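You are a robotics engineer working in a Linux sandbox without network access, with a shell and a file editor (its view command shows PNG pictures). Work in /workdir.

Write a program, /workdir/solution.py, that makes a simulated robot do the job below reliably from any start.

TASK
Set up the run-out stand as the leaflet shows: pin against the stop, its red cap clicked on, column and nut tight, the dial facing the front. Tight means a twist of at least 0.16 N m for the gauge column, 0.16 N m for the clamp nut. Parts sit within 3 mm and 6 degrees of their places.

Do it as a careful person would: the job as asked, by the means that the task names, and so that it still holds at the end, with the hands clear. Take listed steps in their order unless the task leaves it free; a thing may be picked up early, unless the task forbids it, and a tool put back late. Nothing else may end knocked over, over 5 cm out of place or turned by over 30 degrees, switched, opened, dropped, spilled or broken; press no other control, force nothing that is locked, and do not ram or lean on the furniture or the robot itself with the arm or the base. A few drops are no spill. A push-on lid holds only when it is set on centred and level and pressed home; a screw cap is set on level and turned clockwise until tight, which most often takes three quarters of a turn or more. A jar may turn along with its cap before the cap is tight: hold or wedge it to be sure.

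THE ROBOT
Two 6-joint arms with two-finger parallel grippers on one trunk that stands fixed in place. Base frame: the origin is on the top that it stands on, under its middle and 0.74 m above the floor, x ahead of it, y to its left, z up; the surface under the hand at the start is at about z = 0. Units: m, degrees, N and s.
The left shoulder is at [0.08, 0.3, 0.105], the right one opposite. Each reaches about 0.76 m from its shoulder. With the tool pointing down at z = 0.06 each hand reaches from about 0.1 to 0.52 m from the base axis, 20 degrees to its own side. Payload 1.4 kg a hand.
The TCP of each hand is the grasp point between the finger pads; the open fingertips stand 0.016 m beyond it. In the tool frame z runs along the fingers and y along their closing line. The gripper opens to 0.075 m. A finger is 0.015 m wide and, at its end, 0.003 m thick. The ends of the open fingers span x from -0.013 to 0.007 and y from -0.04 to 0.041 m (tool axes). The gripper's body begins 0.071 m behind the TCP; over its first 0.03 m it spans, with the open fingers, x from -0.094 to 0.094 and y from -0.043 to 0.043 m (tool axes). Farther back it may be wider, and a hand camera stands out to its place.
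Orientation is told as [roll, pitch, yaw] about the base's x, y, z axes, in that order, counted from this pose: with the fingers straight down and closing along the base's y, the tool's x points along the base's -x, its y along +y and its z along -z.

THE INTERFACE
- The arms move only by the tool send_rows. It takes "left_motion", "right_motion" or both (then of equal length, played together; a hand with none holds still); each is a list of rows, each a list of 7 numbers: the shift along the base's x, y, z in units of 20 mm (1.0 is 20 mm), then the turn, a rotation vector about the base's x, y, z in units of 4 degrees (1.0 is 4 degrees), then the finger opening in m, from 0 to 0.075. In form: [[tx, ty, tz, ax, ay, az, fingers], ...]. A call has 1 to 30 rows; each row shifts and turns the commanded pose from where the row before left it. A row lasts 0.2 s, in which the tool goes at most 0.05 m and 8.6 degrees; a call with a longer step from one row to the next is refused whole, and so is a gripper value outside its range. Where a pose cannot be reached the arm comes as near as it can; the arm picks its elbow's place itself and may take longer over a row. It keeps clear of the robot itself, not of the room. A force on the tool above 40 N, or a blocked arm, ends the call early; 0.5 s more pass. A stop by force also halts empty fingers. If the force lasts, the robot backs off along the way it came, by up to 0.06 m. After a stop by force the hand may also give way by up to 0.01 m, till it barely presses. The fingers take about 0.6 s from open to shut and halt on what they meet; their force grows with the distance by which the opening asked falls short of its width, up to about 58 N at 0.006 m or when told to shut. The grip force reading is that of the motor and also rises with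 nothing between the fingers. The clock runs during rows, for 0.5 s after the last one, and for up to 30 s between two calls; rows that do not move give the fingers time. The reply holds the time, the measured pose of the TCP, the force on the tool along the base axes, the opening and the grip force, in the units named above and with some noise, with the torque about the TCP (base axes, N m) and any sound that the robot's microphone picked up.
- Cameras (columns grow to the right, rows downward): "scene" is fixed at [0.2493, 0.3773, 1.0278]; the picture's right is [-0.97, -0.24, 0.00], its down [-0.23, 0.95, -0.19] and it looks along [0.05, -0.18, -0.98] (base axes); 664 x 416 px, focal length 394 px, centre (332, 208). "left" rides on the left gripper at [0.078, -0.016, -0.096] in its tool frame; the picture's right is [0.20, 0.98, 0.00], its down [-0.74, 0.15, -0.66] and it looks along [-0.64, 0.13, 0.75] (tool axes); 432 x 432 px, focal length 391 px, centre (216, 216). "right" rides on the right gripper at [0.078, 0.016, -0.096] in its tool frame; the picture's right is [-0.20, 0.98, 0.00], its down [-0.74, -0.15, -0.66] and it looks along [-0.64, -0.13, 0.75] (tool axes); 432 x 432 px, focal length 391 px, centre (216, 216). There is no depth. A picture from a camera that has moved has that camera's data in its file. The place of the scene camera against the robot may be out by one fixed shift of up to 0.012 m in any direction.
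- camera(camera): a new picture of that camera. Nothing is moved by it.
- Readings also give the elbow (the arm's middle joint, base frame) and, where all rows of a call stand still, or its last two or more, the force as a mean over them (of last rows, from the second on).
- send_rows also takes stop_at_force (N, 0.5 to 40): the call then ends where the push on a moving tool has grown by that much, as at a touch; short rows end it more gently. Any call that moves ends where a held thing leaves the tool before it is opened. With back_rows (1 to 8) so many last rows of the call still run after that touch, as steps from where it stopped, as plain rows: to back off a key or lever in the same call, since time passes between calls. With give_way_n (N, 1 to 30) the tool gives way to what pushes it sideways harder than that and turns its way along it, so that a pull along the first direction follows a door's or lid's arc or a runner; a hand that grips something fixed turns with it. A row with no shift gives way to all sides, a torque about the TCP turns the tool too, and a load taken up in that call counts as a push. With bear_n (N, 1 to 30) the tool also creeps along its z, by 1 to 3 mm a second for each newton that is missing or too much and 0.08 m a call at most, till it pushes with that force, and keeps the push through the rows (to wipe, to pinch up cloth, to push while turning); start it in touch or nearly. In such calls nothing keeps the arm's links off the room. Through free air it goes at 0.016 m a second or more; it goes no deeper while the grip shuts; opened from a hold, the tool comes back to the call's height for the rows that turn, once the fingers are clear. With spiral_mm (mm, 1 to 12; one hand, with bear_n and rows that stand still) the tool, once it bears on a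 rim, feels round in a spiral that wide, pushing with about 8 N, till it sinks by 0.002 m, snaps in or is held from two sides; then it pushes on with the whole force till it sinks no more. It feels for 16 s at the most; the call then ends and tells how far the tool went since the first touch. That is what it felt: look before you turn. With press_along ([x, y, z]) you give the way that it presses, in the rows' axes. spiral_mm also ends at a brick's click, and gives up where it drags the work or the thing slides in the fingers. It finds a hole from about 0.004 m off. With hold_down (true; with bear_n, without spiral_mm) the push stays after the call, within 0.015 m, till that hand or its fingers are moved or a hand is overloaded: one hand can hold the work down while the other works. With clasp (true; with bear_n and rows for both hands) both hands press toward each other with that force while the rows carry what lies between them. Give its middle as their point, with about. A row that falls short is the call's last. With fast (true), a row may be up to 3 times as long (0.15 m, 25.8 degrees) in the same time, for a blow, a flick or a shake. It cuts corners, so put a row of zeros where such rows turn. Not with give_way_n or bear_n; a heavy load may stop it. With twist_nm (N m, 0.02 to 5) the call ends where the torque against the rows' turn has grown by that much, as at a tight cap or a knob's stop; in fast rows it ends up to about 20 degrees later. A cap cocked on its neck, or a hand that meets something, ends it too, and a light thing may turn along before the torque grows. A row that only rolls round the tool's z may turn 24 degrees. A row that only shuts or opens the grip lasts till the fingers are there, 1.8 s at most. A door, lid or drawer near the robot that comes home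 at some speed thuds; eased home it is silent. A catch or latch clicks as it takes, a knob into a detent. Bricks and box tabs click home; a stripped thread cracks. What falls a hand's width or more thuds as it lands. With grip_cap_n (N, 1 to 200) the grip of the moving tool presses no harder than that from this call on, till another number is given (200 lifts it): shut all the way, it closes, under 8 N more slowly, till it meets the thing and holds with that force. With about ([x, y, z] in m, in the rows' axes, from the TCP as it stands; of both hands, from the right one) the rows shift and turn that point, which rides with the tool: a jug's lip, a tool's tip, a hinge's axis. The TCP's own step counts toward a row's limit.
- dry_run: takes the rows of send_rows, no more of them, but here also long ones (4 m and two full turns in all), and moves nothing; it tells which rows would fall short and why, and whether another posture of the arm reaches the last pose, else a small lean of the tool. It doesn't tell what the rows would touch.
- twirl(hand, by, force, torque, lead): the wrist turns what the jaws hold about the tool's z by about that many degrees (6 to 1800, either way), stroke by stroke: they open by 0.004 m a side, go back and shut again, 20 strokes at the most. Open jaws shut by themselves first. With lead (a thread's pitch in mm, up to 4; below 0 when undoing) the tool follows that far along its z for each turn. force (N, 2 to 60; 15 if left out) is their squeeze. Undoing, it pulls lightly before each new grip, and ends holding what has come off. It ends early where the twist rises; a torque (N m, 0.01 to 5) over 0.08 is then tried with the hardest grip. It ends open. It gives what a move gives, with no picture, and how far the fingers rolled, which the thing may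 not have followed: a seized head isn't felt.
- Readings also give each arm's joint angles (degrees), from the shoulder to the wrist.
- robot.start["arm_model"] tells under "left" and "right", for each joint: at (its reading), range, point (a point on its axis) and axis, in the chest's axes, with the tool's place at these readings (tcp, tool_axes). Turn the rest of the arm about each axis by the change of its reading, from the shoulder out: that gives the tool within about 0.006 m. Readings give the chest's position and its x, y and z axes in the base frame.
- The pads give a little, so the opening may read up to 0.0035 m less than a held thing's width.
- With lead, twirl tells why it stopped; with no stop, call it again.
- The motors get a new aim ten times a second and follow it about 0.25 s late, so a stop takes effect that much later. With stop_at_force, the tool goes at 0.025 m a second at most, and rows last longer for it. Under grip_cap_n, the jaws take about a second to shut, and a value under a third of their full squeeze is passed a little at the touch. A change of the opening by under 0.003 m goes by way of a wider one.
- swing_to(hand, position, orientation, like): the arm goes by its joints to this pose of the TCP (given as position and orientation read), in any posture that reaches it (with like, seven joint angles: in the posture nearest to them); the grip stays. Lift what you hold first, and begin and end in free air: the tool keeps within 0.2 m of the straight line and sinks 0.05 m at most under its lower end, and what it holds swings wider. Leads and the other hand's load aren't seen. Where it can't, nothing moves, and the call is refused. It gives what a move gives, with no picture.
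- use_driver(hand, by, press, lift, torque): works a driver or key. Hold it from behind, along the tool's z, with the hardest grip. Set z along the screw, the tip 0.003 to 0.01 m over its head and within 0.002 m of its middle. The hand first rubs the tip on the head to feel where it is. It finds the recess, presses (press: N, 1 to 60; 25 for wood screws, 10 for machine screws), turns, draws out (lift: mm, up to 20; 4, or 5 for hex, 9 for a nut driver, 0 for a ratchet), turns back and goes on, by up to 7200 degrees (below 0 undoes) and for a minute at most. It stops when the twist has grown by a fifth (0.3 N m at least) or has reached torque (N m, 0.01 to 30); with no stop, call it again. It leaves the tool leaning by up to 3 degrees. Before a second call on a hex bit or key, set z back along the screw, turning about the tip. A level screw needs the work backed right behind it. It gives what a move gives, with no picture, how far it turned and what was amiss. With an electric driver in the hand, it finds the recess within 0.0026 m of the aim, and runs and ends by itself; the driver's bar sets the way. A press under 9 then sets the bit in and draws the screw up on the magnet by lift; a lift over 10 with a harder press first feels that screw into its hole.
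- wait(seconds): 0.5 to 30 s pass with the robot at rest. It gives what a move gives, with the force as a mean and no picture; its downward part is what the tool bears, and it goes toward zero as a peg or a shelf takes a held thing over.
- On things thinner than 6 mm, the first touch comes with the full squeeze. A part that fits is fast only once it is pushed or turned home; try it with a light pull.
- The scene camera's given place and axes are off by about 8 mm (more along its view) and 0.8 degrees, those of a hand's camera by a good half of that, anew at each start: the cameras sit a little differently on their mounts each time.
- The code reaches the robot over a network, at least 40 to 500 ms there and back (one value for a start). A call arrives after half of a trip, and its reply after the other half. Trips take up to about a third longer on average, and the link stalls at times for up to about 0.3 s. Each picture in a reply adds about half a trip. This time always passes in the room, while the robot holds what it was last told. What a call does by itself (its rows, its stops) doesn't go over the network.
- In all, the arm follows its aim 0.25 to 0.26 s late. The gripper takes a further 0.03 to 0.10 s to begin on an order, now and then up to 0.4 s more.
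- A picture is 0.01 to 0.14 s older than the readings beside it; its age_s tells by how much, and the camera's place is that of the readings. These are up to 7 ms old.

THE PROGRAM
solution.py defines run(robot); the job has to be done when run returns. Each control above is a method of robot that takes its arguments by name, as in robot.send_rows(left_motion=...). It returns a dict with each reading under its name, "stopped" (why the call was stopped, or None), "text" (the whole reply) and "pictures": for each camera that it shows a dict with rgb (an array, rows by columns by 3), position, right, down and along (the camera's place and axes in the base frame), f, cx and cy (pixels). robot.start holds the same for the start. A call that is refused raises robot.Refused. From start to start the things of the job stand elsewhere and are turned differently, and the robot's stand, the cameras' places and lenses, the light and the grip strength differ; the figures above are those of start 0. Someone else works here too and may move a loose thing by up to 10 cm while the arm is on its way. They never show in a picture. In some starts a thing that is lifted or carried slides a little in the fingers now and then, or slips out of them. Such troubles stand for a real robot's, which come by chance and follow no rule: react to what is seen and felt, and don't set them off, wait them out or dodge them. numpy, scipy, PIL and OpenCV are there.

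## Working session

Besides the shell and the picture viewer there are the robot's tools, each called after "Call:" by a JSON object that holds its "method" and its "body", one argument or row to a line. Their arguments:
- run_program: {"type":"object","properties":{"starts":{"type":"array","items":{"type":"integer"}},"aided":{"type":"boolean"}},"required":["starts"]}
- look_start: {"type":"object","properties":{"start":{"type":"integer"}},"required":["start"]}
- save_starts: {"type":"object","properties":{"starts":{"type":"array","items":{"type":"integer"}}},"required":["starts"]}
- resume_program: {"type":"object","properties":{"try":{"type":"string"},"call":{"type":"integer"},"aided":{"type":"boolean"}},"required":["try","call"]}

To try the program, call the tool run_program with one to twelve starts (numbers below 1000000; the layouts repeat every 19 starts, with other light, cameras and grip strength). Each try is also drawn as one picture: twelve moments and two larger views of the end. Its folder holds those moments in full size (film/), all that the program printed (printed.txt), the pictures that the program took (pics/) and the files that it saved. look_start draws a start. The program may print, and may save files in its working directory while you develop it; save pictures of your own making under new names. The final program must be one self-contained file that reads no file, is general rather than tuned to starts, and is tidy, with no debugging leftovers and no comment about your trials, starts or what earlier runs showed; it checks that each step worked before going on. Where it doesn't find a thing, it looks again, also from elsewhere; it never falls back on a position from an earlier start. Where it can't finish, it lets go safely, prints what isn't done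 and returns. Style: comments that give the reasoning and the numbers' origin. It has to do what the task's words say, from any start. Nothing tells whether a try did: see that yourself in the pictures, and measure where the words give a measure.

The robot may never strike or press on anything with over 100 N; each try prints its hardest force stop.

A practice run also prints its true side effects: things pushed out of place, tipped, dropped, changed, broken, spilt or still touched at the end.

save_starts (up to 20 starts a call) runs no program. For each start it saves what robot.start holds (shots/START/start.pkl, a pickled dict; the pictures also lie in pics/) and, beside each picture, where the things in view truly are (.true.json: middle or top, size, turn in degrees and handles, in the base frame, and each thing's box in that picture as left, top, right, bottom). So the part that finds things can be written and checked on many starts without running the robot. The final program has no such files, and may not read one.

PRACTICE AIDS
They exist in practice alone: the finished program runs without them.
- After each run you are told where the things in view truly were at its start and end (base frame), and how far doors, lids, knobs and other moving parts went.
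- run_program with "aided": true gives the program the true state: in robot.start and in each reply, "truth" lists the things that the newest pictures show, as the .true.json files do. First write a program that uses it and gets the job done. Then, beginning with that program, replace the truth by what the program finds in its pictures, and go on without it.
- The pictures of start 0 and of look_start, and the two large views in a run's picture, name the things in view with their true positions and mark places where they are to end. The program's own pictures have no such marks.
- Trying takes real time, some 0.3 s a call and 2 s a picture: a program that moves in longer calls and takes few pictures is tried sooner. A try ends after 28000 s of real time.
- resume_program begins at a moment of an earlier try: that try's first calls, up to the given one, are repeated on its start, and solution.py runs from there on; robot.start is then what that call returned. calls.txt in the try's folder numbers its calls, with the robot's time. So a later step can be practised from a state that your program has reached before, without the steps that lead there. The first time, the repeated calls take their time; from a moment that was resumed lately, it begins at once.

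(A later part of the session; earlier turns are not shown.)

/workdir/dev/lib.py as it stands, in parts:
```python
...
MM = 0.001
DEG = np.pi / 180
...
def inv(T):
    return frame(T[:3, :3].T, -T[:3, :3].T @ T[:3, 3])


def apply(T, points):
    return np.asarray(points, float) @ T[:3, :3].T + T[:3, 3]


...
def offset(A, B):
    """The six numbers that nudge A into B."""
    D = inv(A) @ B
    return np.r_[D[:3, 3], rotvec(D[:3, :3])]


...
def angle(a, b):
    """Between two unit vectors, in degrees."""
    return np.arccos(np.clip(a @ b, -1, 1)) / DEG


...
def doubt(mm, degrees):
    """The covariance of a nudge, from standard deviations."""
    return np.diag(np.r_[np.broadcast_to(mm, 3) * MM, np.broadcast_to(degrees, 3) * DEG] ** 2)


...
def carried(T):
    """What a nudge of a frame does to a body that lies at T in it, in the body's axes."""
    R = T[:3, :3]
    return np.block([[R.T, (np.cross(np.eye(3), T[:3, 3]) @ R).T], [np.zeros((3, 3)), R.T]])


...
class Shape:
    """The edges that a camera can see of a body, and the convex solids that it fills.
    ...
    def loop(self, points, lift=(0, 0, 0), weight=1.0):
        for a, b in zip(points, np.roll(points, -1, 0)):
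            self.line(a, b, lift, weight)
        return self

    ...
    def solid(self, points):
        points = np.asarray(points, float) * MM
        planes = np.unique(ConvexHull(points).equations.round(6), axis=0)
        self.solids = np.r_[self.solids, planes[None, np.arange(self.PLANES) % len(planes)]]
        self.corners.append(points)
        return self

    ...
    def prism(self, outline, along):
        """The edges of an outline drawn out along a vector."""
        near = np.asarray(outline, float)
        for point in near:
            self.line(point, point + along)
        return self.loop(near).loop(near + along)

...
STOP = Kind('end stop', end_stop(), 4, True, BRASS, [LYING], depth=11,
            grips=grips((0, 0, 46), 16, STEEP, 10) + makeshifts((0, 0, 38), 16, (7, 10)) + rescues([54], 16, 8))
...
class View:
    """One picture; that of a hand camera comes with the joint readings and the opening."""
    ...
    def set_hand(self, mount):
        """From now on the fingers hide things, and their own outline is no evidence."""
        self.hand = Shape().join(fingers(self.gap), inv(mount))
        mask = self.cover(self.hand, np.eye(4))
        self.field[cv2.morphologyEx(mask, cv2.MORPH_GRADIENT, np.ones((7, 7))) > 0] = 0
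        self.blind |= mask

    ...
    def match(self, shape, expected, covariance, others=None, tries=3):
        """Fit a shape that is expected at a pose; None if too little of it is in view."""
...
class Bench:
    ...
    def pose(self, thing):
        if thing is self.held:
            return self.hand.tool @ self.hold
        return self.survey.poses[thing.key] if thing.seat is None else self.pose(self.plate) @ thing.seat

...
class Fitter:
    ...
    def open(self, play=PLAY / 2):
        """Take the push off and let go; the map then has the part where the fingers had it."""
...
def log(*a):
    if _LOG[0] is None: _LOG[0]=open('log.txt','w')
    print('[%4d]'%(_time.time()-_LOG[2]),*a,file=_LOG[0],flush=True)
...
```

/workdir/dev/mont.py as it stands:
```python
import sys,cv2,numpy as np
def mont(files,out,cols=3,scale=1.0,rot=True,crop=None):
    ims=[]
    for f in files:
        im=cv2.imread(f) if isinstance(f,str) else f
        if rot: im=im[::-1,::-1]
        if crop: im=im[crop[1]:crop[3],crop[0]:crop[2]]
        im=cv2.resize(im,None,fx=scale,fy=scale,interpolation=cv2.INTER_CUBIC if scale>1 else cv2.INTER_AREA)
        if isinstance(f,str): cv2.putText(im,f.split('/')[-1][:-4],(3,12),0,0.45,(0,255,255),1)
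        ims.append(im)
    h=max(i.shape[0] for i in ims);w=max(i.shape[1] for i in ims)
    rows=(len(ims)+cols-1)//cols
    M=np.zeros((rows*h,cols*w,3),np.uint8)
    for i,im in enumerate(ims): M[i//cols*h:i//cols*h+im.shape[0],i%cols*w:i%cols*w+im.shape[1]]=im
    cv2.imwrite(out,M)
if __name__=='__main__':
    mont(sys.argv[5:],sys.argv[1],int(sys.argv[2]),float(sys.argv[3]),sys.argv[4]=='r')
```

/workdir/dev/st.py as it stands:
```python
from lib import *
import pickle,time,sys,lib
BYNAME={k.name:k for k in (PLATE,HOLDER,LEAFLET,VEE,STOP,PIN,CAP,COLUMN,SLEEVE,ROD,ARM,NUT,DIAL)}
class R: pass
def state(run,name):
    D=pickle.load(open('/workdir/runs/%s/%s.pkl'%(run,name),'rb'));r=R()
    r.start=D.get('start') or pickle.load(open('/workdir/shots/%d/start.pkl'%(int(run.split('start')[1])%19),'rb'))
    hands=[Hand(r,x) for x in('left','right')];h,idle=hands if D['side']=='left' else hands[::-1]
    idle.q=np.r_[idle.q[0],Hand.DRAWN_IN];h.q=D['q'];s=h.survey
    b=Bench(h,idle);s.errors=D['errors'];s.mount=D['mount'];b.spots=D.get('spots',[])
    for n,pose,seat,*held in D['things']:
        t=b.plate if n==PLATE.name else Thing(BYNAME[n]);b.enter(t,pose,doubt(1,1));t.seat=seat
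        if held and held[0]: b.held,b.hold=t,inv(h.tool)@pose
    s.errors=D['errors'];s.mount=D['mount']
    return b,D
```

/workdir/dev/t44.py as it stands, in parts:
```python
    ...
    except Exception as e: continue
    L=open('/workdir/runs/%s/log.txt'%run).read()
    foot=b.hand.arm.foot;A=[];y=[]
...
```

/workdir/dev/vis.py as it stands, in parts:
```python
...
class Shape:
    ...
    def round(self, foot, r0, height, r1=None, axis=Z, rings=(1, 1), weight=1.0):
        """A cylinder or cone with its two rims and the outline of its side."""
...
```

View /workdir/tmp/m.png

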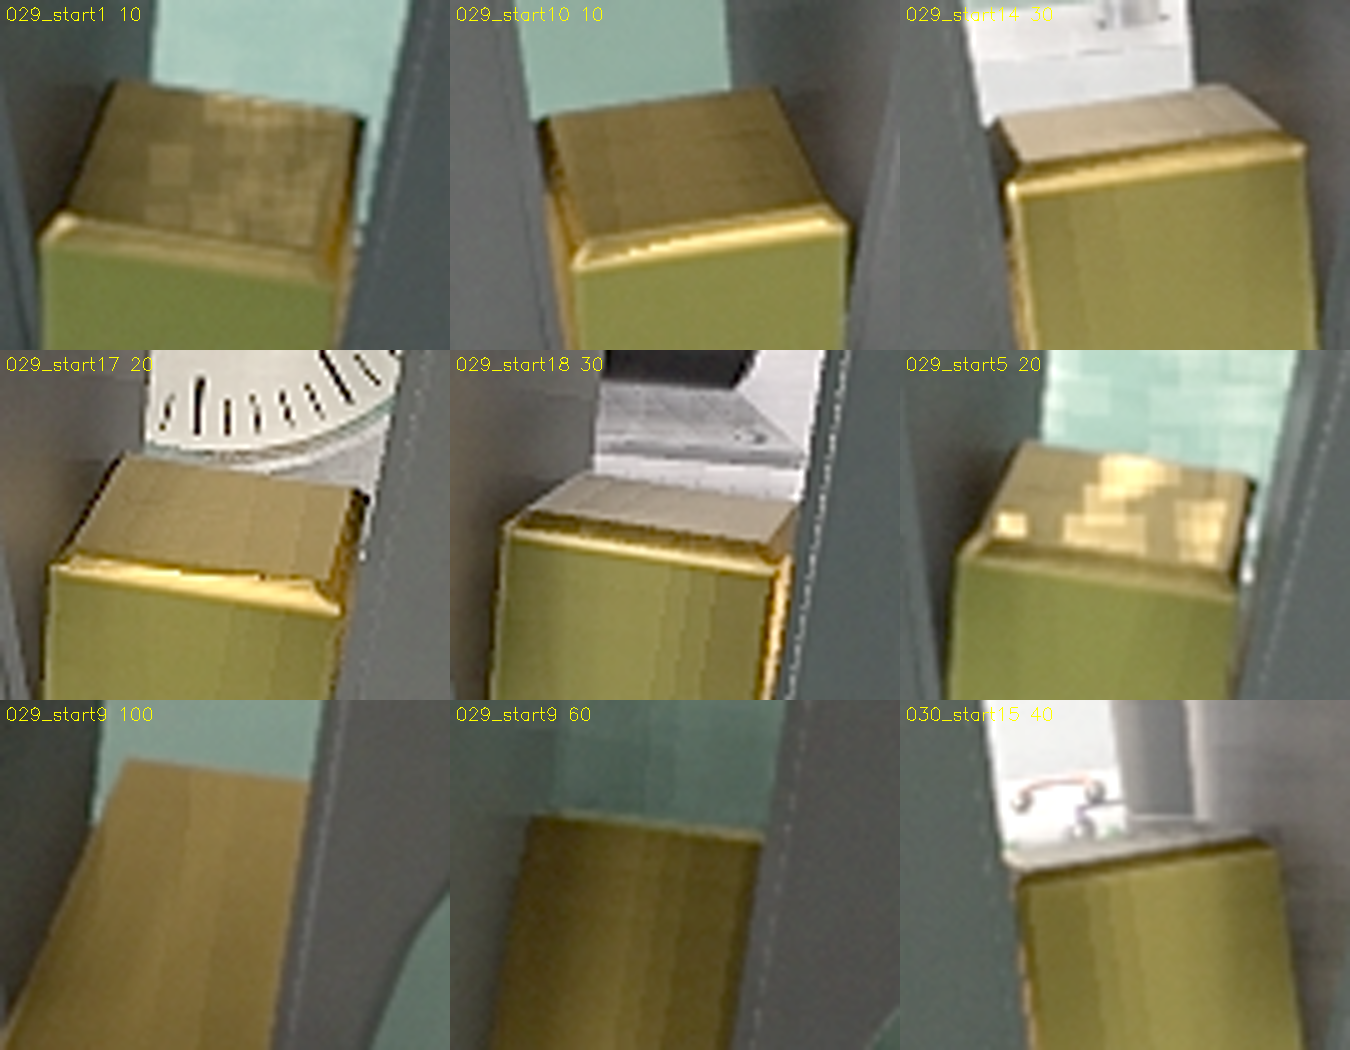

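```bash
cd /workdir/tmp; sed -n 1,60p ../src/e_hand.py | grep -n "def look" ; grep -n "def look" -A14 ../src/e_hand.py; cat > ../dev/t57.py <<'E'
from st import *
import json
H=pickle.load(open('holds2.pkl','rb'))
def load(h):
    pic=json.load(open(h['f'][:-4]+'.json'));pic['rgb']=cv2.imread(h['f'])[...,::-1].copy()
    v=View(pic,np.zeros(6),h['gap']);v.set_hand(h['mount']);return v
S=[h for h in H if h['kind']==STOP.name and h['k']==0 and h['tilt']<8 and angle(h['grip'][:3,2],-Z)<45]
V=[load(h) for h in S]
def stop(L,c,w=8,cb=None,cz=None):
    cb=c if cb is None else cb;cz=c if cz is None else cz
    sq=lambda r,z:[(r*a,r*b,z) for a,b in((-1,-1),(1,-1),(1,1),(-1,1))]
    s=Shape().prism(sq(w,cb),(L-cz-cb)*Z)
    pts=sq(w,cb)+sq(w,L-cz)
    if c: s.loop(sq(w-c,L));pts+=sq(w-c,L)
    if cb: s.loop(sq(w-cb,0));pts+=sq(w-cb,0)
    return s.solid(pts)
def ev(shape):
    r=[]
    for h,v in zip(S,V):
        hold=h['first'];sp=carried(hold)@doubt([1.2,0.4,1.2],[0.7,1,0.7])@carried(hold).T
        m=v.match(shape,inv(h['mount'])@hold,sp)
        o=offset(np.eye(4),h['mount']@m.pose@inv(hold))
        r.append([m.score,m.length,*(o[:3]/MM),*(o[3:]/DEG)])
    r=np.array(r);return r.mean(0).round(2),r[:,2:].std(0).round(2)
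if __name__=='__main__':
  print(len(S),*ev(STOP.shape))
  for L in 61,61.5,62,62.5:
    for c in 0.8,1.2,1.5,2:
        print(L,c,*ev(stop(L,c)))
E
python ../dev/t57.py
```

```text
152:    def look(self):
153-        reply = self.robot.camera(camera=self.side)
154-        note_truth(reply)  #dbg
155-        picture = reply['pictures'][self.side]
156-        self.read = camera_pose(picture) @ inv(self.nominal)
157-        self.q = self.arm.solve(self.read)
158-        view = View(picture, self.q, self.gap)
159-        view.set_hand(self.survey.mount)
160-        return view
161-
162-    def seat_camera(self, view):
163-        """Fit the fingers in a picture: that tells where the camera sits on the hand."""
164-        mount, covariance = self.survey.mount_prior
165-        to_tool = carried(inv(mount))
166-        covariance = to_tool @ covariance @ to_tool.T
31 [ 0.78 87.32  0.11  0.11 -0.46 -0.28 -0.94 -0.24] [0.91 0.25 0.63 0.43 0.94 0.48]
61 0.8 [  0.76 111.69   0.14   0.16  -0.4   -0.13   0.33  -0.33] [1.21 0.24 0.72 0.41 0.86 0.51]
61 1.2 [  0.71 105.15   0.21   0.12  -0.34  -0.17   0.17  -0.21] [1.28 0.22 0.76 0.44 1.07 0.43]
61 1.5 [  0.7  107.79   0.53   0.05   0.06  -0.23   0.08  -0.17] [1.23 0.21 0.66 0.43 0.92 0.47]
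61 2 [  0.69 106.14   0.88  -0.01   0.39  -0.29  -0.14  -0.11] [1.2  0.21 0.61 0.44 0.9  0.46]
61.5 0.8 [  0.78 112.25   0.31   0.14  -0.3   -0.16  -0.08  -0.32] [1.14 0.23 0.69 0.44 0.81 0.52]
61.5 1.2 [  0.73 106.41   0.42   0.11  -0.17  -0.21  -0.09  -0.24] [1.26 0.23 0.78 0.44 1.02 0.46]
61.5 1.5 [  0.7  107.57   0.59   0.07   0.05  -0.22  -0.14  -0.21] [1.24 0.24 0.74 0.49 1.06 0.47]
61.5 2 [  0.69 105.64   0.89   0.01   0.37  -0.25  -0.13  -0.15] [1.28 0.22 0.69 0.46 1.18 0.5 ]
62 0.8 [  0.79 111.73   0.41   0.14  -0.16  -0.17  -0.31  -0.29] [1.1  0.22 0.61 0.49 0.86 0.5 ]
62 1.2 [  0.74 107.67   0.59   0.11  -0.11  -0.19  -0.29  -0.32] [1.27 0.22 0.78 0.42 1.   0.52]
62 1.5 [  0.71 108.06   0.74   0.04   0.14  -0.3   -0.41  -0.2 ] [1.22 0.25 0.79 0.48 0.96 0.53]
62 2 [  0.69 106.92   1.     0.     0.42  -0.28  -0.42  -0.15] [1.32 0.23 0.85 0.49 1.24 0.49]
62.5 0.8 [  0.8  112.94   0.52   0.13  -0.02  -0.18  -0.58  -0.27] [1.07 0.21 0.66 0.49 0.92 0.53]
62.5 1.2 [  0.76 107.17   0.52   0.12  -0.13  -0.17  -0.16  -0.33] [1.15 0.21 0.61 0.46 1.09 0.54]
62.5 1.5 [  0.72 109.13   0.69   0.08   0.05  -0.24  -0.29  -0.25] [1.23 0.22 0.73 0.51 1.23 0.63]
62.5 2 [  0.7  105.85   0.81   0.04   0.26  -0.26  -0.13  -0.22] [1.22 0.22 0.81 0.56 1.39 0.59]
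```

```bash
cd /workdir/tmp; cat > ../dev/t58.py <<'E'
from t57 import *
for L,c,cb,cz in [(62,1,0,1),(62,1.2,0,1.2),(62,1,0.4,1),(62,1,0.5,1),(62,0.8,0,0.8),(62,0.8,0.4,0.8),(62.5,1,0,1),(61.5,1,0,1),(62,1,0,1.3),(62,1.3,0,1),(62,0.6,0.6,0.6)]:
    print(L,c,cb,cz,*ev(stop(L,c,8,cb,cz)))
h,v=S[0],V[0];tiles=[]
for i in (0,5,9,14,20,25):
    h=S[i];im=cv2.imread(h['f'])
    p=apply(inv(h['mount'])@h['first'],np.array([0,0,0.0]));uv=(391*p[:2]/p[2]+216).astype(int)
    c=im[max(0,uv[1]-30):max(0,uv[1]-30)+70,uv[0]-45:uv[0]+45][::-1,::-1]
    c=np.clip((c/255.)**0.6*300,0,255).astype(np.uint8)
    c=cv2.resize(c,None,fx=5,fy=5,interpolation=cv2.INTER_CUBIC);tiles.append(c)
cv2.imwrite('m.png',np.vstack([np.hstack(tiles[i:i+3]) for i in (0,3)]))
E
python ../dev/t58.py
```

```text
62 1 0 1 [  0.78 102.54   0.18   0.17  -0.39  -0.18  -0.71  -0.27] [1.2  0.23 0.64 0.44 1.07 0.5 ]
62 1.2 0 1.2 [  0.76 103.95   0.2    0.17  -0.42  -0.2   -0.73  -0.35] [1.26 0.24 0.74 0.45 1.27 0.49]
62 1 0.4 1 [  0.78 111.76   0.38   0.13  -0.25  -0.13  -0.75  -0.17] [1.17 0.26 0.62 0.55 1.09 0.69]
62 1 0.5 1 [  0.78 112.24   0.4    0.13  -0.24  -0.13  -0.67  -0.18] [1.17 0.26 0.61 0.55 1.1  0.69]
62 0.8 0 0.8 [  0.79 104.27   0.21   0.16  -0.32  -0.19  -0.84  -0.26] [1.15 0.24 0.66 0.45 0.82 0.55]
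62 0.8 0.4 0.8 [  0.78 114.59   0.3    0.12  -0.2   -0.15  -0.57  -0.18] [1.12 0.28 0.61 0.54 1.08 0.73]
62.5 1 0 1 [  0.79 102.97   0.36   0.15  -0.18  -0.21  -1.1   -0.25] [1.19 0.22 0.74 0.44 1.07 0.49]
61.5 1 0 1 [  0.76 101.07   0.13   0.16  -0.51  -0.21  -0.73  -0.29] [1.21 0.24 0.72 0.42 0.96 0.49]
62 1 0 1.3 [  0.78 101.15   0.13   0.16  -0.4   -0.18  -0.55  -0.26] [1.17 0.25 0.71 0.38 1.04 0.46]
62 1.3 0 1 [  0.74 108.3    0.2    0.18  -0.47  -0.2   -0.76  -0.35] [1.2  0.25 0.69 0.49 1.35 0.54]
62 0.6 0.6 0.6 [  0.76 116.67   0.29   0.11  -0.29  -0.2   -0.5   -0.24] [0.89 0.26 0.65 0.48 0.97 0.46]
```

View /workdir/tmp/m.png

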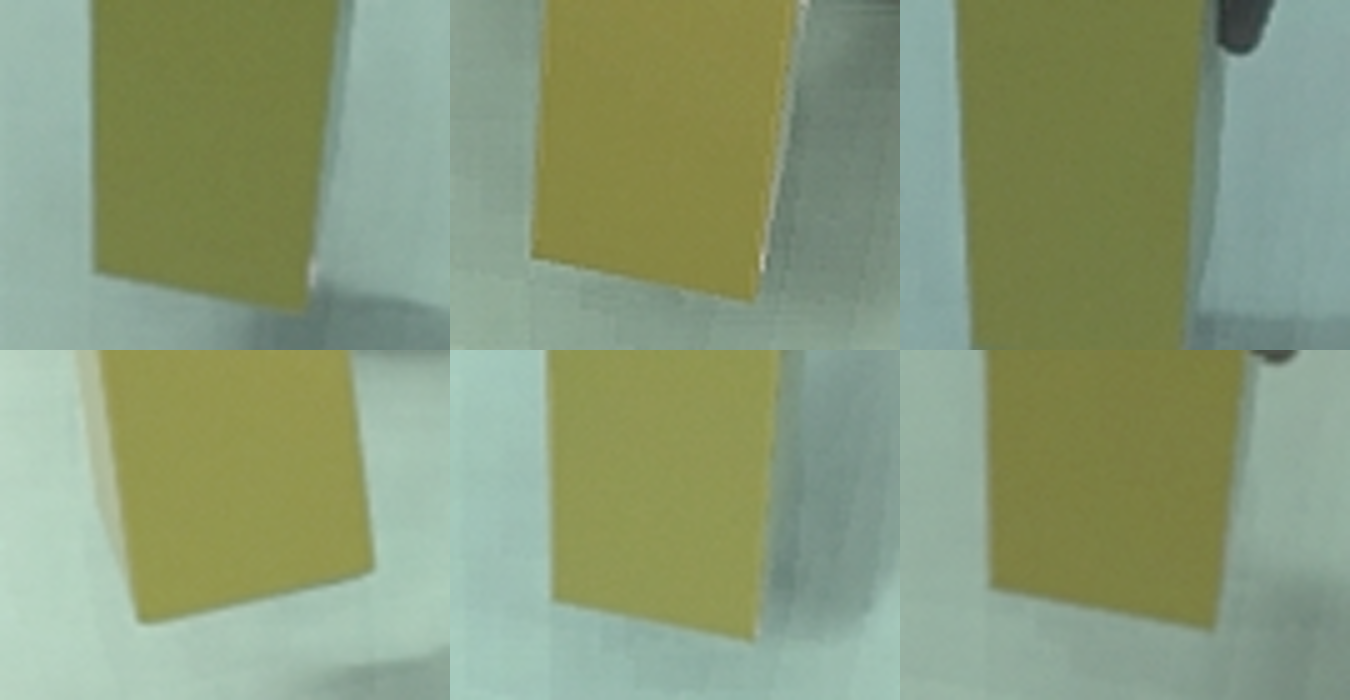

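```bash
cd /workdir; grep -n "end stop" runs/029_start9/log.txt | cut -c1-200 | head -30; grep END runs/029_start9/log.txt; grep -n "def judge" -A28 dev/*.py | grep -v "^dev/lib" | head -70
```

```text
16:[ 191]  rank end stop 11 11 [0.84, 0.84, 0.83, 0.82] [445.6 541.8  -3.5] [ 0.3  0.3 54.4]
17:[ 203]  rank end stop 2 11 [0.8, 0.79, 0.79, 0.73] [440.2 541.2   2.1] [ 0.1 -0.9 54.8]
18:[ 203]   found end stop [440. 541.  33.] TRUE [([0.426, 0.537, 0.031], -125.0, 0)] 10
19:[ 204]   sight end stop score 0.88 len 137 [ 0.24  3.37  1.56  0.41 -0.33  0.06] 11
131:[ 716] STEP 2 end stop  t=337
132:[ 716]  plan end stop direct 0.4
133:[ 720]  pick end stop [ 0.  0. 46.] [180.  10. 180.] [ 33.  40.  44.  90.  -3. -20.]
134:[ 721]   sight end stop score 0.87 len 137 [ 0.29  1.6   0.23  0.22 -0.38  0.1 ] 65
139:[ 733] STEP 2 end stop the part has slipped out of the fingers t=358
140:[ 744]  rank end stop 2 13 [0.77, 0.77] [431.3 512.    8.2] [122.5  89.8 111.7]
141:[ 744]   found end stop [461. 506.   8.] TRUE [([0.45, 0.501, 0.008], -101.0, 90)] 67
142:[ 745]   sight end stop score 0.84 len 155 [-0.27  0.06  1.    0.11 -0.05  0.14] 68
151:[ 754]  plan end stop direct inf via 23.4 27
152:[ 759]  pick end stop [-9.8  0.  36.3] [ 0. 80.  0.] [26. 42. 46. 86.  7. 40.]
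153:[ 761]   sight end stop score 0.70 len 155 [-0.14  2.02 -2.05 -0.77 -0.21  1.48] 73
160:[ 789]  plan end stop direct 9.0
161:[ 792]  pick end stop [-8.7  0.  43. ] [180.  60. 180.] [ 63.  23.  90.  87.  27. -50.]
162:[ 793]   sight end stop score 0.90 len 147 [-1.36  0.27  9.87 -0.83  1.27  2.93] 76
163:[ 795]   sight end stop score 0.89 len 148 [ 1.52  0.36  0.32 -0.01 -1.54  2.16] 77
187:[ 849]   insert end stop 0 short -0.2 False
190:[ 854]   seat end stop score 0.90 len 107 off 0.7 [ 0.01  0.38  0.29 -0.09  0.51  1.9 ] 86
199:[ 861]   seat end stop score 0.93 len 43 off 1.0 [-1.01 -0.09 -0.58  0.02  1.63 -0.91] 92
555:[1912]   seat end stop score 0.90 len 46 off 0.8 [ 0.27  0.03  0.11  0.22 -0.93  1.85] 187
[1934] END [] t=1418 vee 0.7, vee 1.1, stop 1.1, pin 0.9, cap 0.8, column 1.1, sleeve 0.7, rod 0.1, arm 1.2/-2/2, nut 0.3, dial 1.8/0/0
dev/debug.py:43:def judge(job):
dev/debug.py-44-    for c in ('scene',job.bench.hand.side): note_truth(job.robot.camera(camera=c))
dev/debug.py-45-    if not true(PLATE): return ''
dev/debug.py-46-    c,yaw,_=true(PLATE)[0];P=frame(about(Z,yaw),[c[0],c[1],0]);out=[]
dev/debug.py-47-    for kind,seat in STEPS:
dev/debug.py-48-        want=apply(seat,kind.middle)
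dev/debug.py-49-        for c,y,t in true(kind) or []:
dev/debug.py-50-            d=(apply(inv(P),np.array(c))-want)*1000
dev/debug.py-51-            if np.linalg.norm(d)<40: out.append('%s %.1f%s'%(kind.name.split()[0 if kind in(DIAL,VEE) else 1],np.linalg.norm(d),'/%d/%d'%((y-yaw+180)%360-180,t) if kind in(ARM,DIAL) else ''))
dev/debug.py-52-    return 't=%.0f '%job.bench.hand.reply['time']+', '.join(out)
dev/debug.py:53:def judge_one(bench,kind):
dev/debug.py-54-    if not true(PLATE): return ''
dev/debug.py-55-    c,yaw,_=true(PLATE)[0];P=frame(about(Z,yaw),[c[0],c[1],0]);out=[]
dev/debug.py-56-    for k,seat in STEPS:
dev/debug.py-57-        for c,y,t in (true(kind) or []) if k is kind else []:
dev/debug.py-58-            d=(apply(inv(P),np.array(c))-apply(seat,kind.middle))*1000
dev/debug.py-59-            if np.linalg.norm(d)<40: out.append('TRUE %s/%d/%d'%(d.round(1),(y-yaw+90)%180-90,t))
dev/debug.py-60-    return ' '.join(out)
--
```

```bash
cd /workdir; grep -n "def true" -A12 dev/debug.py; grep -n "def snap" -A16 dev/debug.py; sed -n 152,190p runs/029_start9/log.txt | grep "hold\|down" | cut -c1-170; cd runs/029_start9; ls pics | awk -F_ '$2=="left.png"' | tr '\n' ' ' | cut -c1-900; python ../../dev/mont.py /workdir/tmp/m.png 3 1.5 0 d067* d073* d074* d075* d076* d078*
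```

```text
37:def true(kind): return _TRUE.get(_NAMES.get(kind.name,kind.name))
38-_VIEWS=[]
39-def keep(b,thing,views,last,hints):
40-    s=b.survey
41-    _pickle.dump(dict(side=b.hand.side,start={k:v for k,v in b.hand.robot.start.items()},q=b.hand.q,errors=s.errors,mount=s.mount,kind=thing.kind.name,last=last,hints=hints,true=true(thing.kind),
42-      things=[(t.kind.name,b.pose(t),t.seat) for t in b.things if t is not thing],views=[(v.picture,v.q,v.gap) for v in views[:12]]),open('lost_%03d.pkl'%_LOG[1],'wb'))
43-def judge(job):
44-    for c in ('scene',job.bench.hand.side): note_truth(job.robot.camera(camera=c))
45-    if not true(PLATE): return ''
46-    c,yaw,_=true(PLATE)[0];P=frame(about(Z,yaw),[c[0],c[1],0]);out=[]
47-    for kind,seat in STEPS:
48-        want=apply(seat,kind.middle)
49-        for c,y,t in true(kind) or []:
17:def snap(tag,view,items):
18-    _LOG[1]+=1
19-    cv2.imwrite('d%03d_%s.jpg'%(_LOG[1],tag.replace(' ','_')),draw(view,items)[::-1,::-1][100:],[1,88])
20-    return _LOG[1]
21-_TAP=[]
22-def tap(h,aim,n,options):
23-    extra={k:v for k,v in h.reply.items() if k not in h.robot.start and 'mean force' not in k and 'joints allow' not in k and k!='stops so far'}
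24-    if extra: log('   KEYS',str(extra)[:400])
25-    _TAP.append(dict(side=h.side,t=h.reply['time'],aim=h.arm.solve(aim),q=h.q,n=n,opt=options,stopped=h.reply['stopped'],force=h.force,moment=h.reply[h.side+'_moment'],joints=h.reply[h.side+'_joint angles']))
26-    if len(_TAP)%10==0: _pickle.dump(_TAP,open('tap.pkl','wb'))
27-def dump(b,number,attempt):
28-    s=b.survey
29-    _pickle.dump(dict(side=b.hand.side,q=b.hand.q,errors=s.errors,mount=s.mount,spots=b.spots,barred=b.hand.barred,things=[(t.kind.name,b.pose(t),t.seat,t is b.held) for t in b.things]),open('state_%02d_%d.pkl'%(number,attempt),'wb'))
30-_TRUE={}
31-_NAMES={'test pin':'stepped test pin','red cap':'turning cap','base plate':'stand base','holder':'gauge holder'}
32-def note_truth(reply):
33-    L=reply.get('truth') or []
[ 767]   hold score 0.78 len 86 [-1.    0.04 -0.81  0.5   1.08 -0.01]  tilt 91.0 z 21.9 [(90, 20)] 74
[ 779]   set down [294.  451.4  40.2] [180.   56.9 -60. ] True cost 20
[ 780]   hold score 0.72 len 86 [-1.06  0.07 -0.73  0.27  1.02 -0.09]  tilt 122.3 z 34.4 [(122, 31)] 75
[ 802]   hold score 0.77 len 81 [ 1.63  0.32 -0.63  0.57  0.84  0.61]  tilt 89.2 z 15.0 [(88, 13)] 78
[ 818]   hold score 0.80 len 83 [1.41 0.31 0.29 0.48 1.05 0.44]  tilt 1.9 z 62.3 [(2, 63)] 79
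[ 825]   hold score 0.76 len 80 [ 0.85  0.25 -0.3   0.34 -0.18  0.53]  tilt 1.8 z 59.1 [(2, 59)] 81
[ 832]   hold score 0.84 len 78 [ 0.31  0.3  -0.44  0.21  0.21  0.36]  tilt 0.9 z 56.8 [(1, 56)] 83
000_left.png 007_left.png 009_left.png 011_left.png 015_left.png 018_left.png 022_left.png 025_left.png 029_left.png 032_left.png 036_left.png 039_left.png 043_left.png 048_left.png 053_left.png 057_left.png 061_left.png 065_left.png 069_left.png 073_left.png 076_left.png 080_left.png 084_left.png 088_left.png 092_left.png 095_left.png 099_left.png 102_left.png 105_left.png 108_left.png 112_left.png 115_left.png 118_left.png 121_left.png 125_left.png 128_left.png 132_left.png 135_left.png 138_left.png 142_left.png 145_left.png 150_left.png 160_left.png 164_left.png 170_left.png 184_left.png 189_left.png 196_left.png 200_left.png 206_left.png 209_left.png 213_left.png 228_left.png 232_left.png 242_left.png 251_left.png 254_left.png 258_left.png 263_left.png 270_left.png 275_left.png 291_left.png 293_left.png 300_left.png 305_left.png 311_left.png 318_left.png 336_left.png 340_left.png 346
```

View /workdir/tmp/m.png

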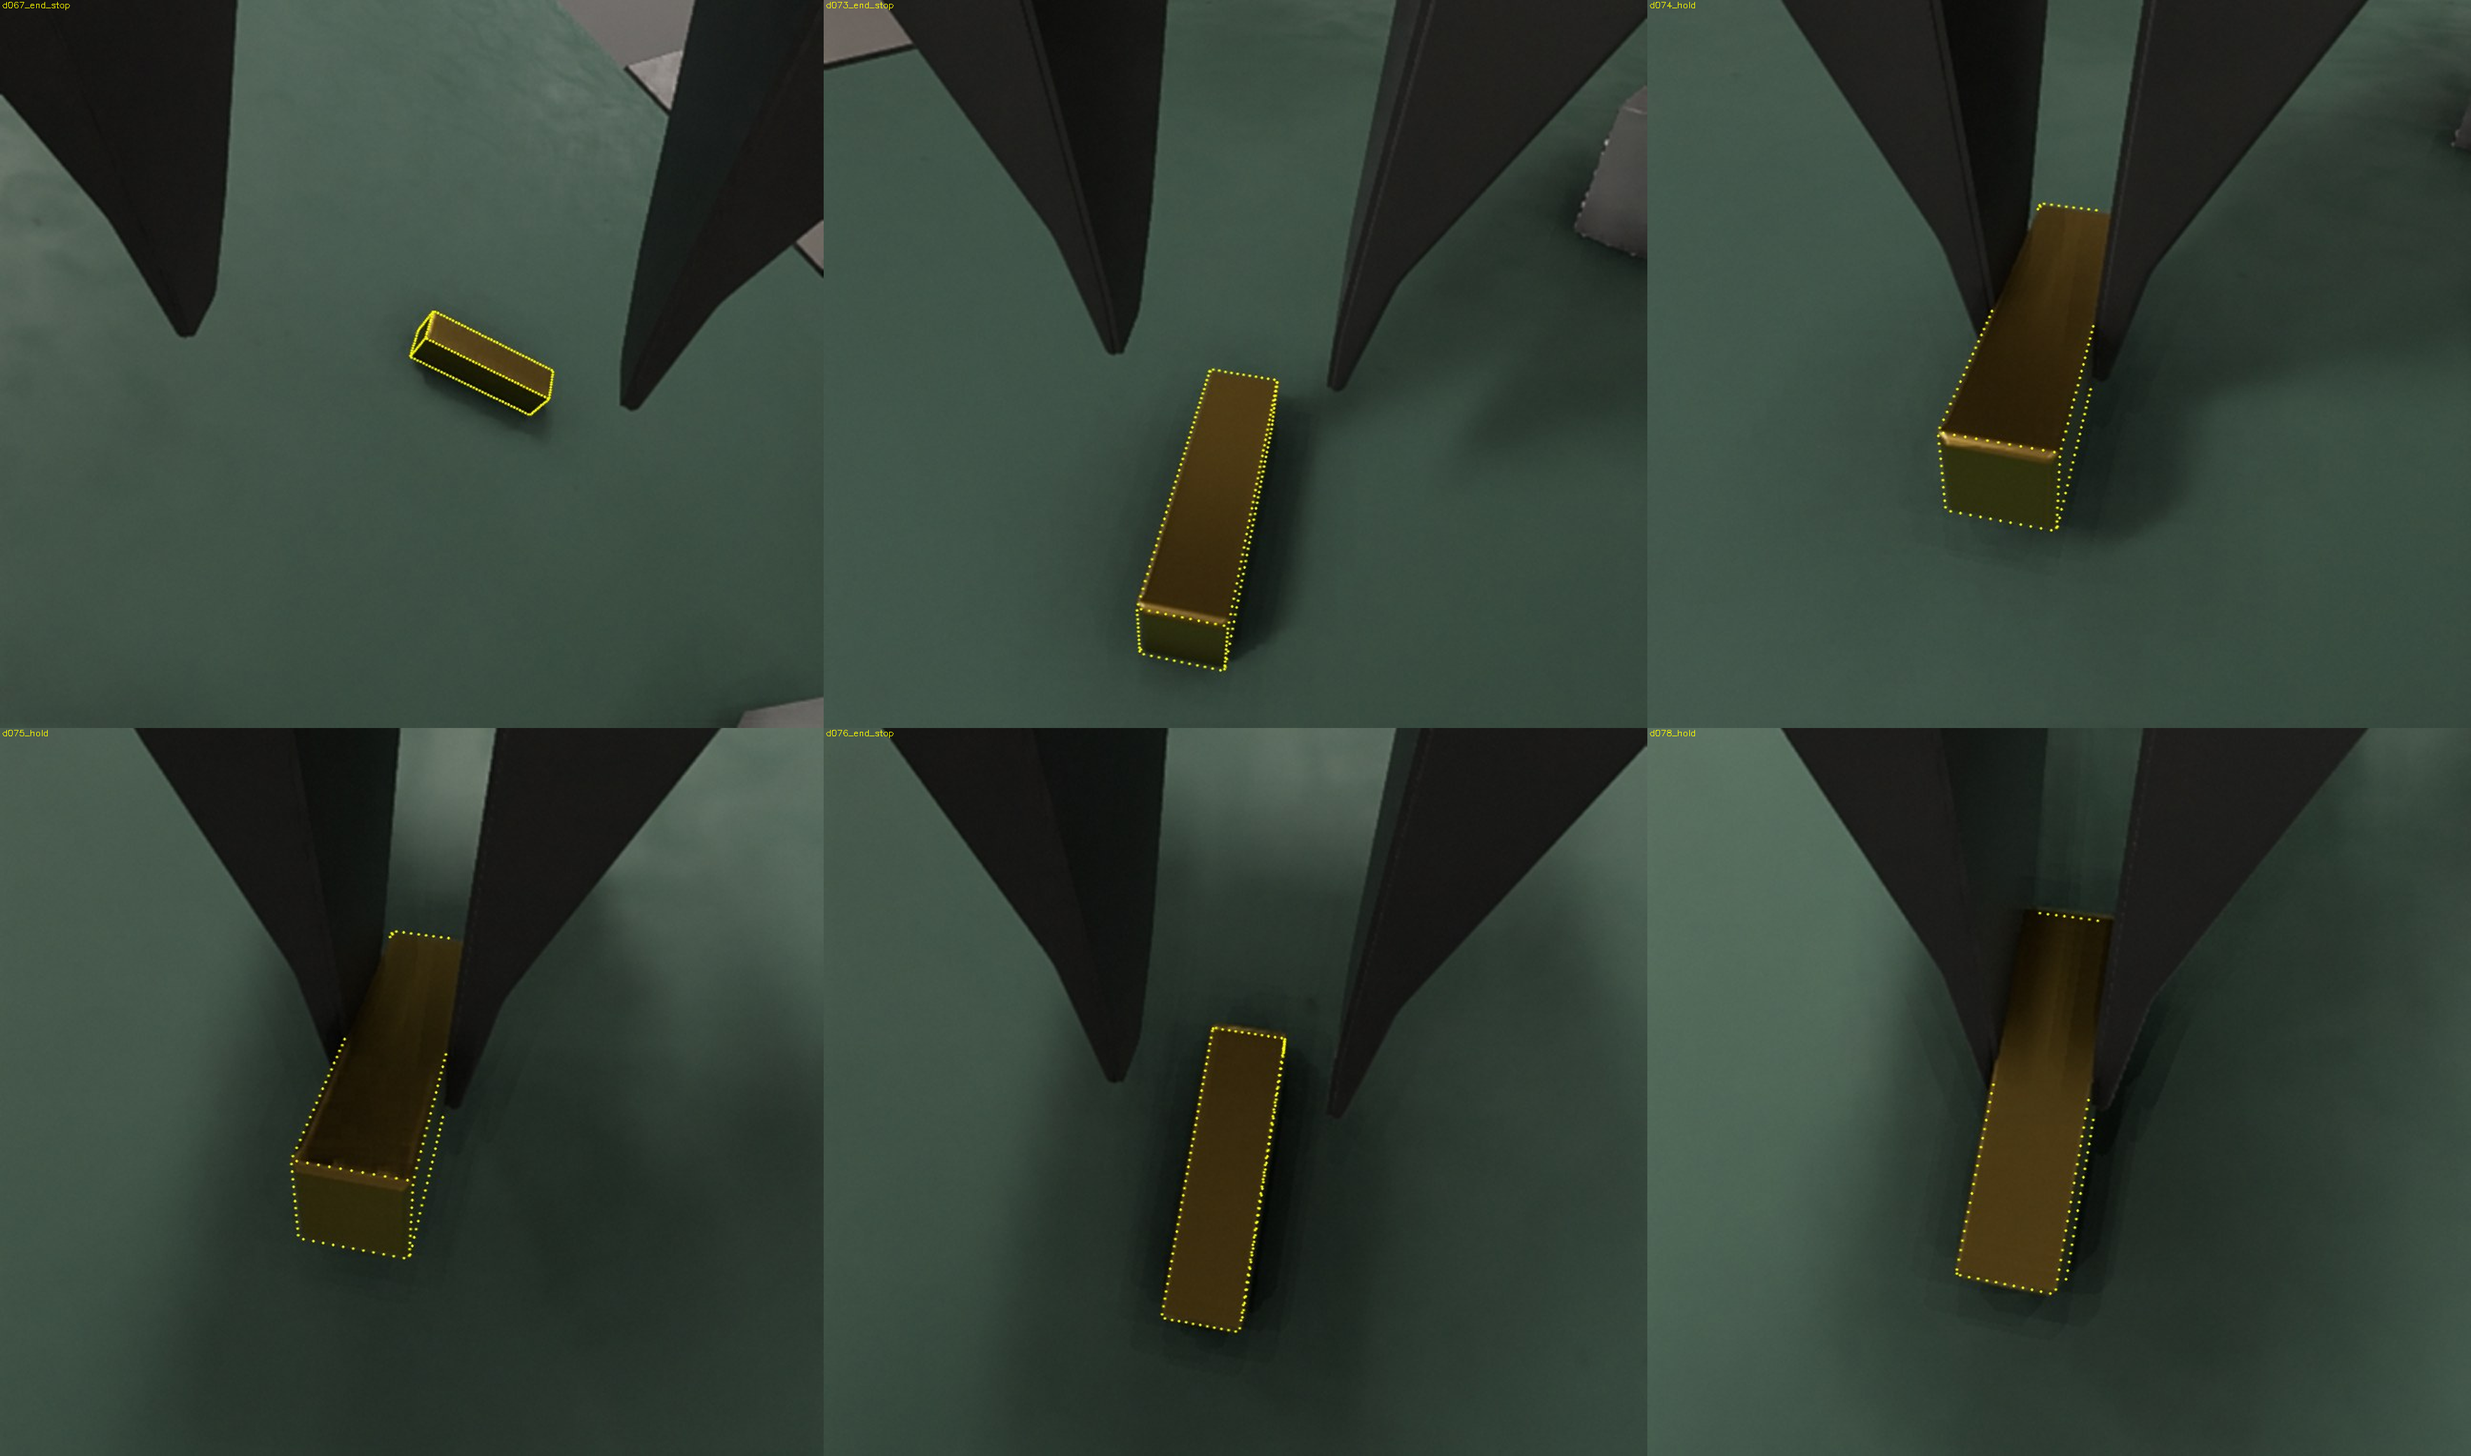

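```bash
cd /workdir; grep -H "found end stop" runs/0[12]*/log.txt runs/03*/log.txt | grep -v ", 0)\]" | cut -c1-170 | head -20; ls runs/*/lost_*.pkl | wc -l; cd tmp; python - <<'E'
import pickle,glob
for f in sorted(glob.glob('/workdir/runs/*/lost_*.pkl')):
    try: D=pickle.load(open(f,'rb'))
    except Exception as e: continue
    if D['kind'] in('end stop','height sleeve','guide rod'): print(f[14:],D['kind'],D['true'],len(D['views']))
E
```

```text
runs/020_start1/log.txt:[  71]   found end stop 9
runs/020_start14/log.txt:[  70]   found end stop 10
runs/020_start5/log.txt:[  81]   found end stop 9
runs/020_start9/log.txt:[  88]   found end stop 9
runs/020_start9/log.txt:[ 364]   found end stop 60
runs/020_start9/log.txt:[ 378]   found end stop 64
runs/021_start2/log.txt:[ 841]   found end stop [381. 425.   8.] TRUE [([0.385, 0.427, 0.008], -55.0, 90)] 78
runs/021_start3/log.txt:[ 808]   found end stop [376. 477.   8.] TRUE [([0.38, 0.475, 0.008], 118.0, 90)] 62
runs/022_start0/log.txt:[1111]   found end stop [402. 339.   8.] TRUE [([0.393, 0.332, 0.008], -119.0, 90)] 79
runs/022_start0/log.txt:[1135]   found end stop [323. 424.   8.] TRUE [([0.313, 0.416, 0.008], -162.0, 90)] 83
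runs/029_start9/log.txt:[ 744]   found end stop [461. 506.   8.] TRUE [([0.45, 0.501, 0.008], -101.0, 90)] 67
119
021_start10/lost_089.pkl end stop [([0.267, -0.126, 0.031], -143.0, 0)] 2
021_start14/lost_037.pkl height sleeve [([0.579, -0.399, 0.025], -70.0, 0)] 12
021_start14/lost_156.pkl height sleeve [([0.502, -0.291, 0.012], -123.0, 90)] 2
021_start14/lost_174.pkl guide rod [([0.29, -0.129, 0.028], 33.0, 90)] 2
021_start2/lost_079.pkl end stop [([0.385, 0.427, 0.008], -55.0, 90)] 2
021_start3/lost_063.pkl end stop [([0.38, 0.475, 0.008], 118.0, 90)] 2
022_start0/lost_080.pkl end stop [([0.393, 0.332, 0.008], -119.0, 90)] 2
022_start0/lost_084.pkl end stop [([0.313, 0.416, 0.008], -162.0, 90)] 2
029_start9/lost_068.pkl end stop [([0.45, 0.501, 0.008], -101.0, 90)] 2
031_start37/lost_143.pkl end stop [([0.397, 0.232, 0.048], -113.0, 43)] 12
031_start37/lost_147.pkl end stop [([0.397, 0.232, 0.048], -113.0, 43)] 12
031_start37/lost_151.pkl end stop [([0.397, 0.232, 0.048], -113.0, 43)] 12
031_start37/lost_155.pkl end stop [([0.397, 0.232, 0.048], -113.0, 43)] 12
031_start37/lost_159.pkl end stop [([0.397, 0.232, 0.048], -113.0, 43)] 12
```

```bash
cd /workdir/tmp; cat > ../dev/t59.py <<'E'
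from st import *
import glob,json
tiles=[]
# all raw pictures in runs with a lying stop: crop round brass blobs
for run,lo,hi in (('021_start2',0,9999),('021_start3',0,9999),('022_start0',0,9999)):
    for line in open('/workdir/runs/%s/log.txt'%run):
        pass
    import re
    nums=[int(l.split()[-1]) for l in open('/workdir/runs/%s/log.txt'%run) if 'sight end stop' in l or ('found end stop' in l and ', 90)' in l)]
    print(run,nums)
    S=None
    files=sorted(glob.glob('/workdir/runs/%s/pics/*_left.png'%run))
    small=lambda im:cv2.resize(im,(54,41),interpolation=cv2.INTER_AREA).astype(float).mean(2)
    S=np.array([small(cv2.imread(f)[::-1,::-1][50:]) for f in files])
    for n in nums:
        g=glob.glob('/workdir/runs/%s/d%03d_*'%(run,n))
        if n<55 or not g: continue
        f=files[abs(S-small(cv2.imread(g[0]))).mean((1,2)).argmin()]
        im=cv2.imread(f)[::-1,::-1];sn=cv2.imread(g[0]).astype(int)
        ys,xs=np.nonzero((sn[...,0]<90)&(sn[...,1]>200)&(sn[...,2]>200))
        if not len(ys): continue
        y,x=int(np.median(ys)/2+50),int(np.median(xs)/2)
        c=cv2.getRectSubPix(im.copy(),(150,150),(x,y));c=np.clip((c/255.)**0.6*300,0,255).astype(np.uint8)
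        c=cv2.resize(c,None,fx=3,fy=3,interpolation=cv2.INTER_CUBIC);cv2.putText(c,'%s %d'%(run,n),(5,20),0,0.6,(0,255,255),1);tiles.append(c)
tiles=tiles[:16]
while len(tiles)%4: tiles.append(tiles[0]*0)
cv2.imwrite('m.png',np.vstack([np.hstack(tiles[i:i+4]) for i in range(0,len(tiles),4)]))
E
python ../dev/t59.py
```

```text
021_start2 [11, 76, 78, 79, 80, 83]
021_start3 [11, 60, 62, 63, 64]
022_start0 [11, 12, 77, 79, 80, 81, 83, 84, 85, 88]
```

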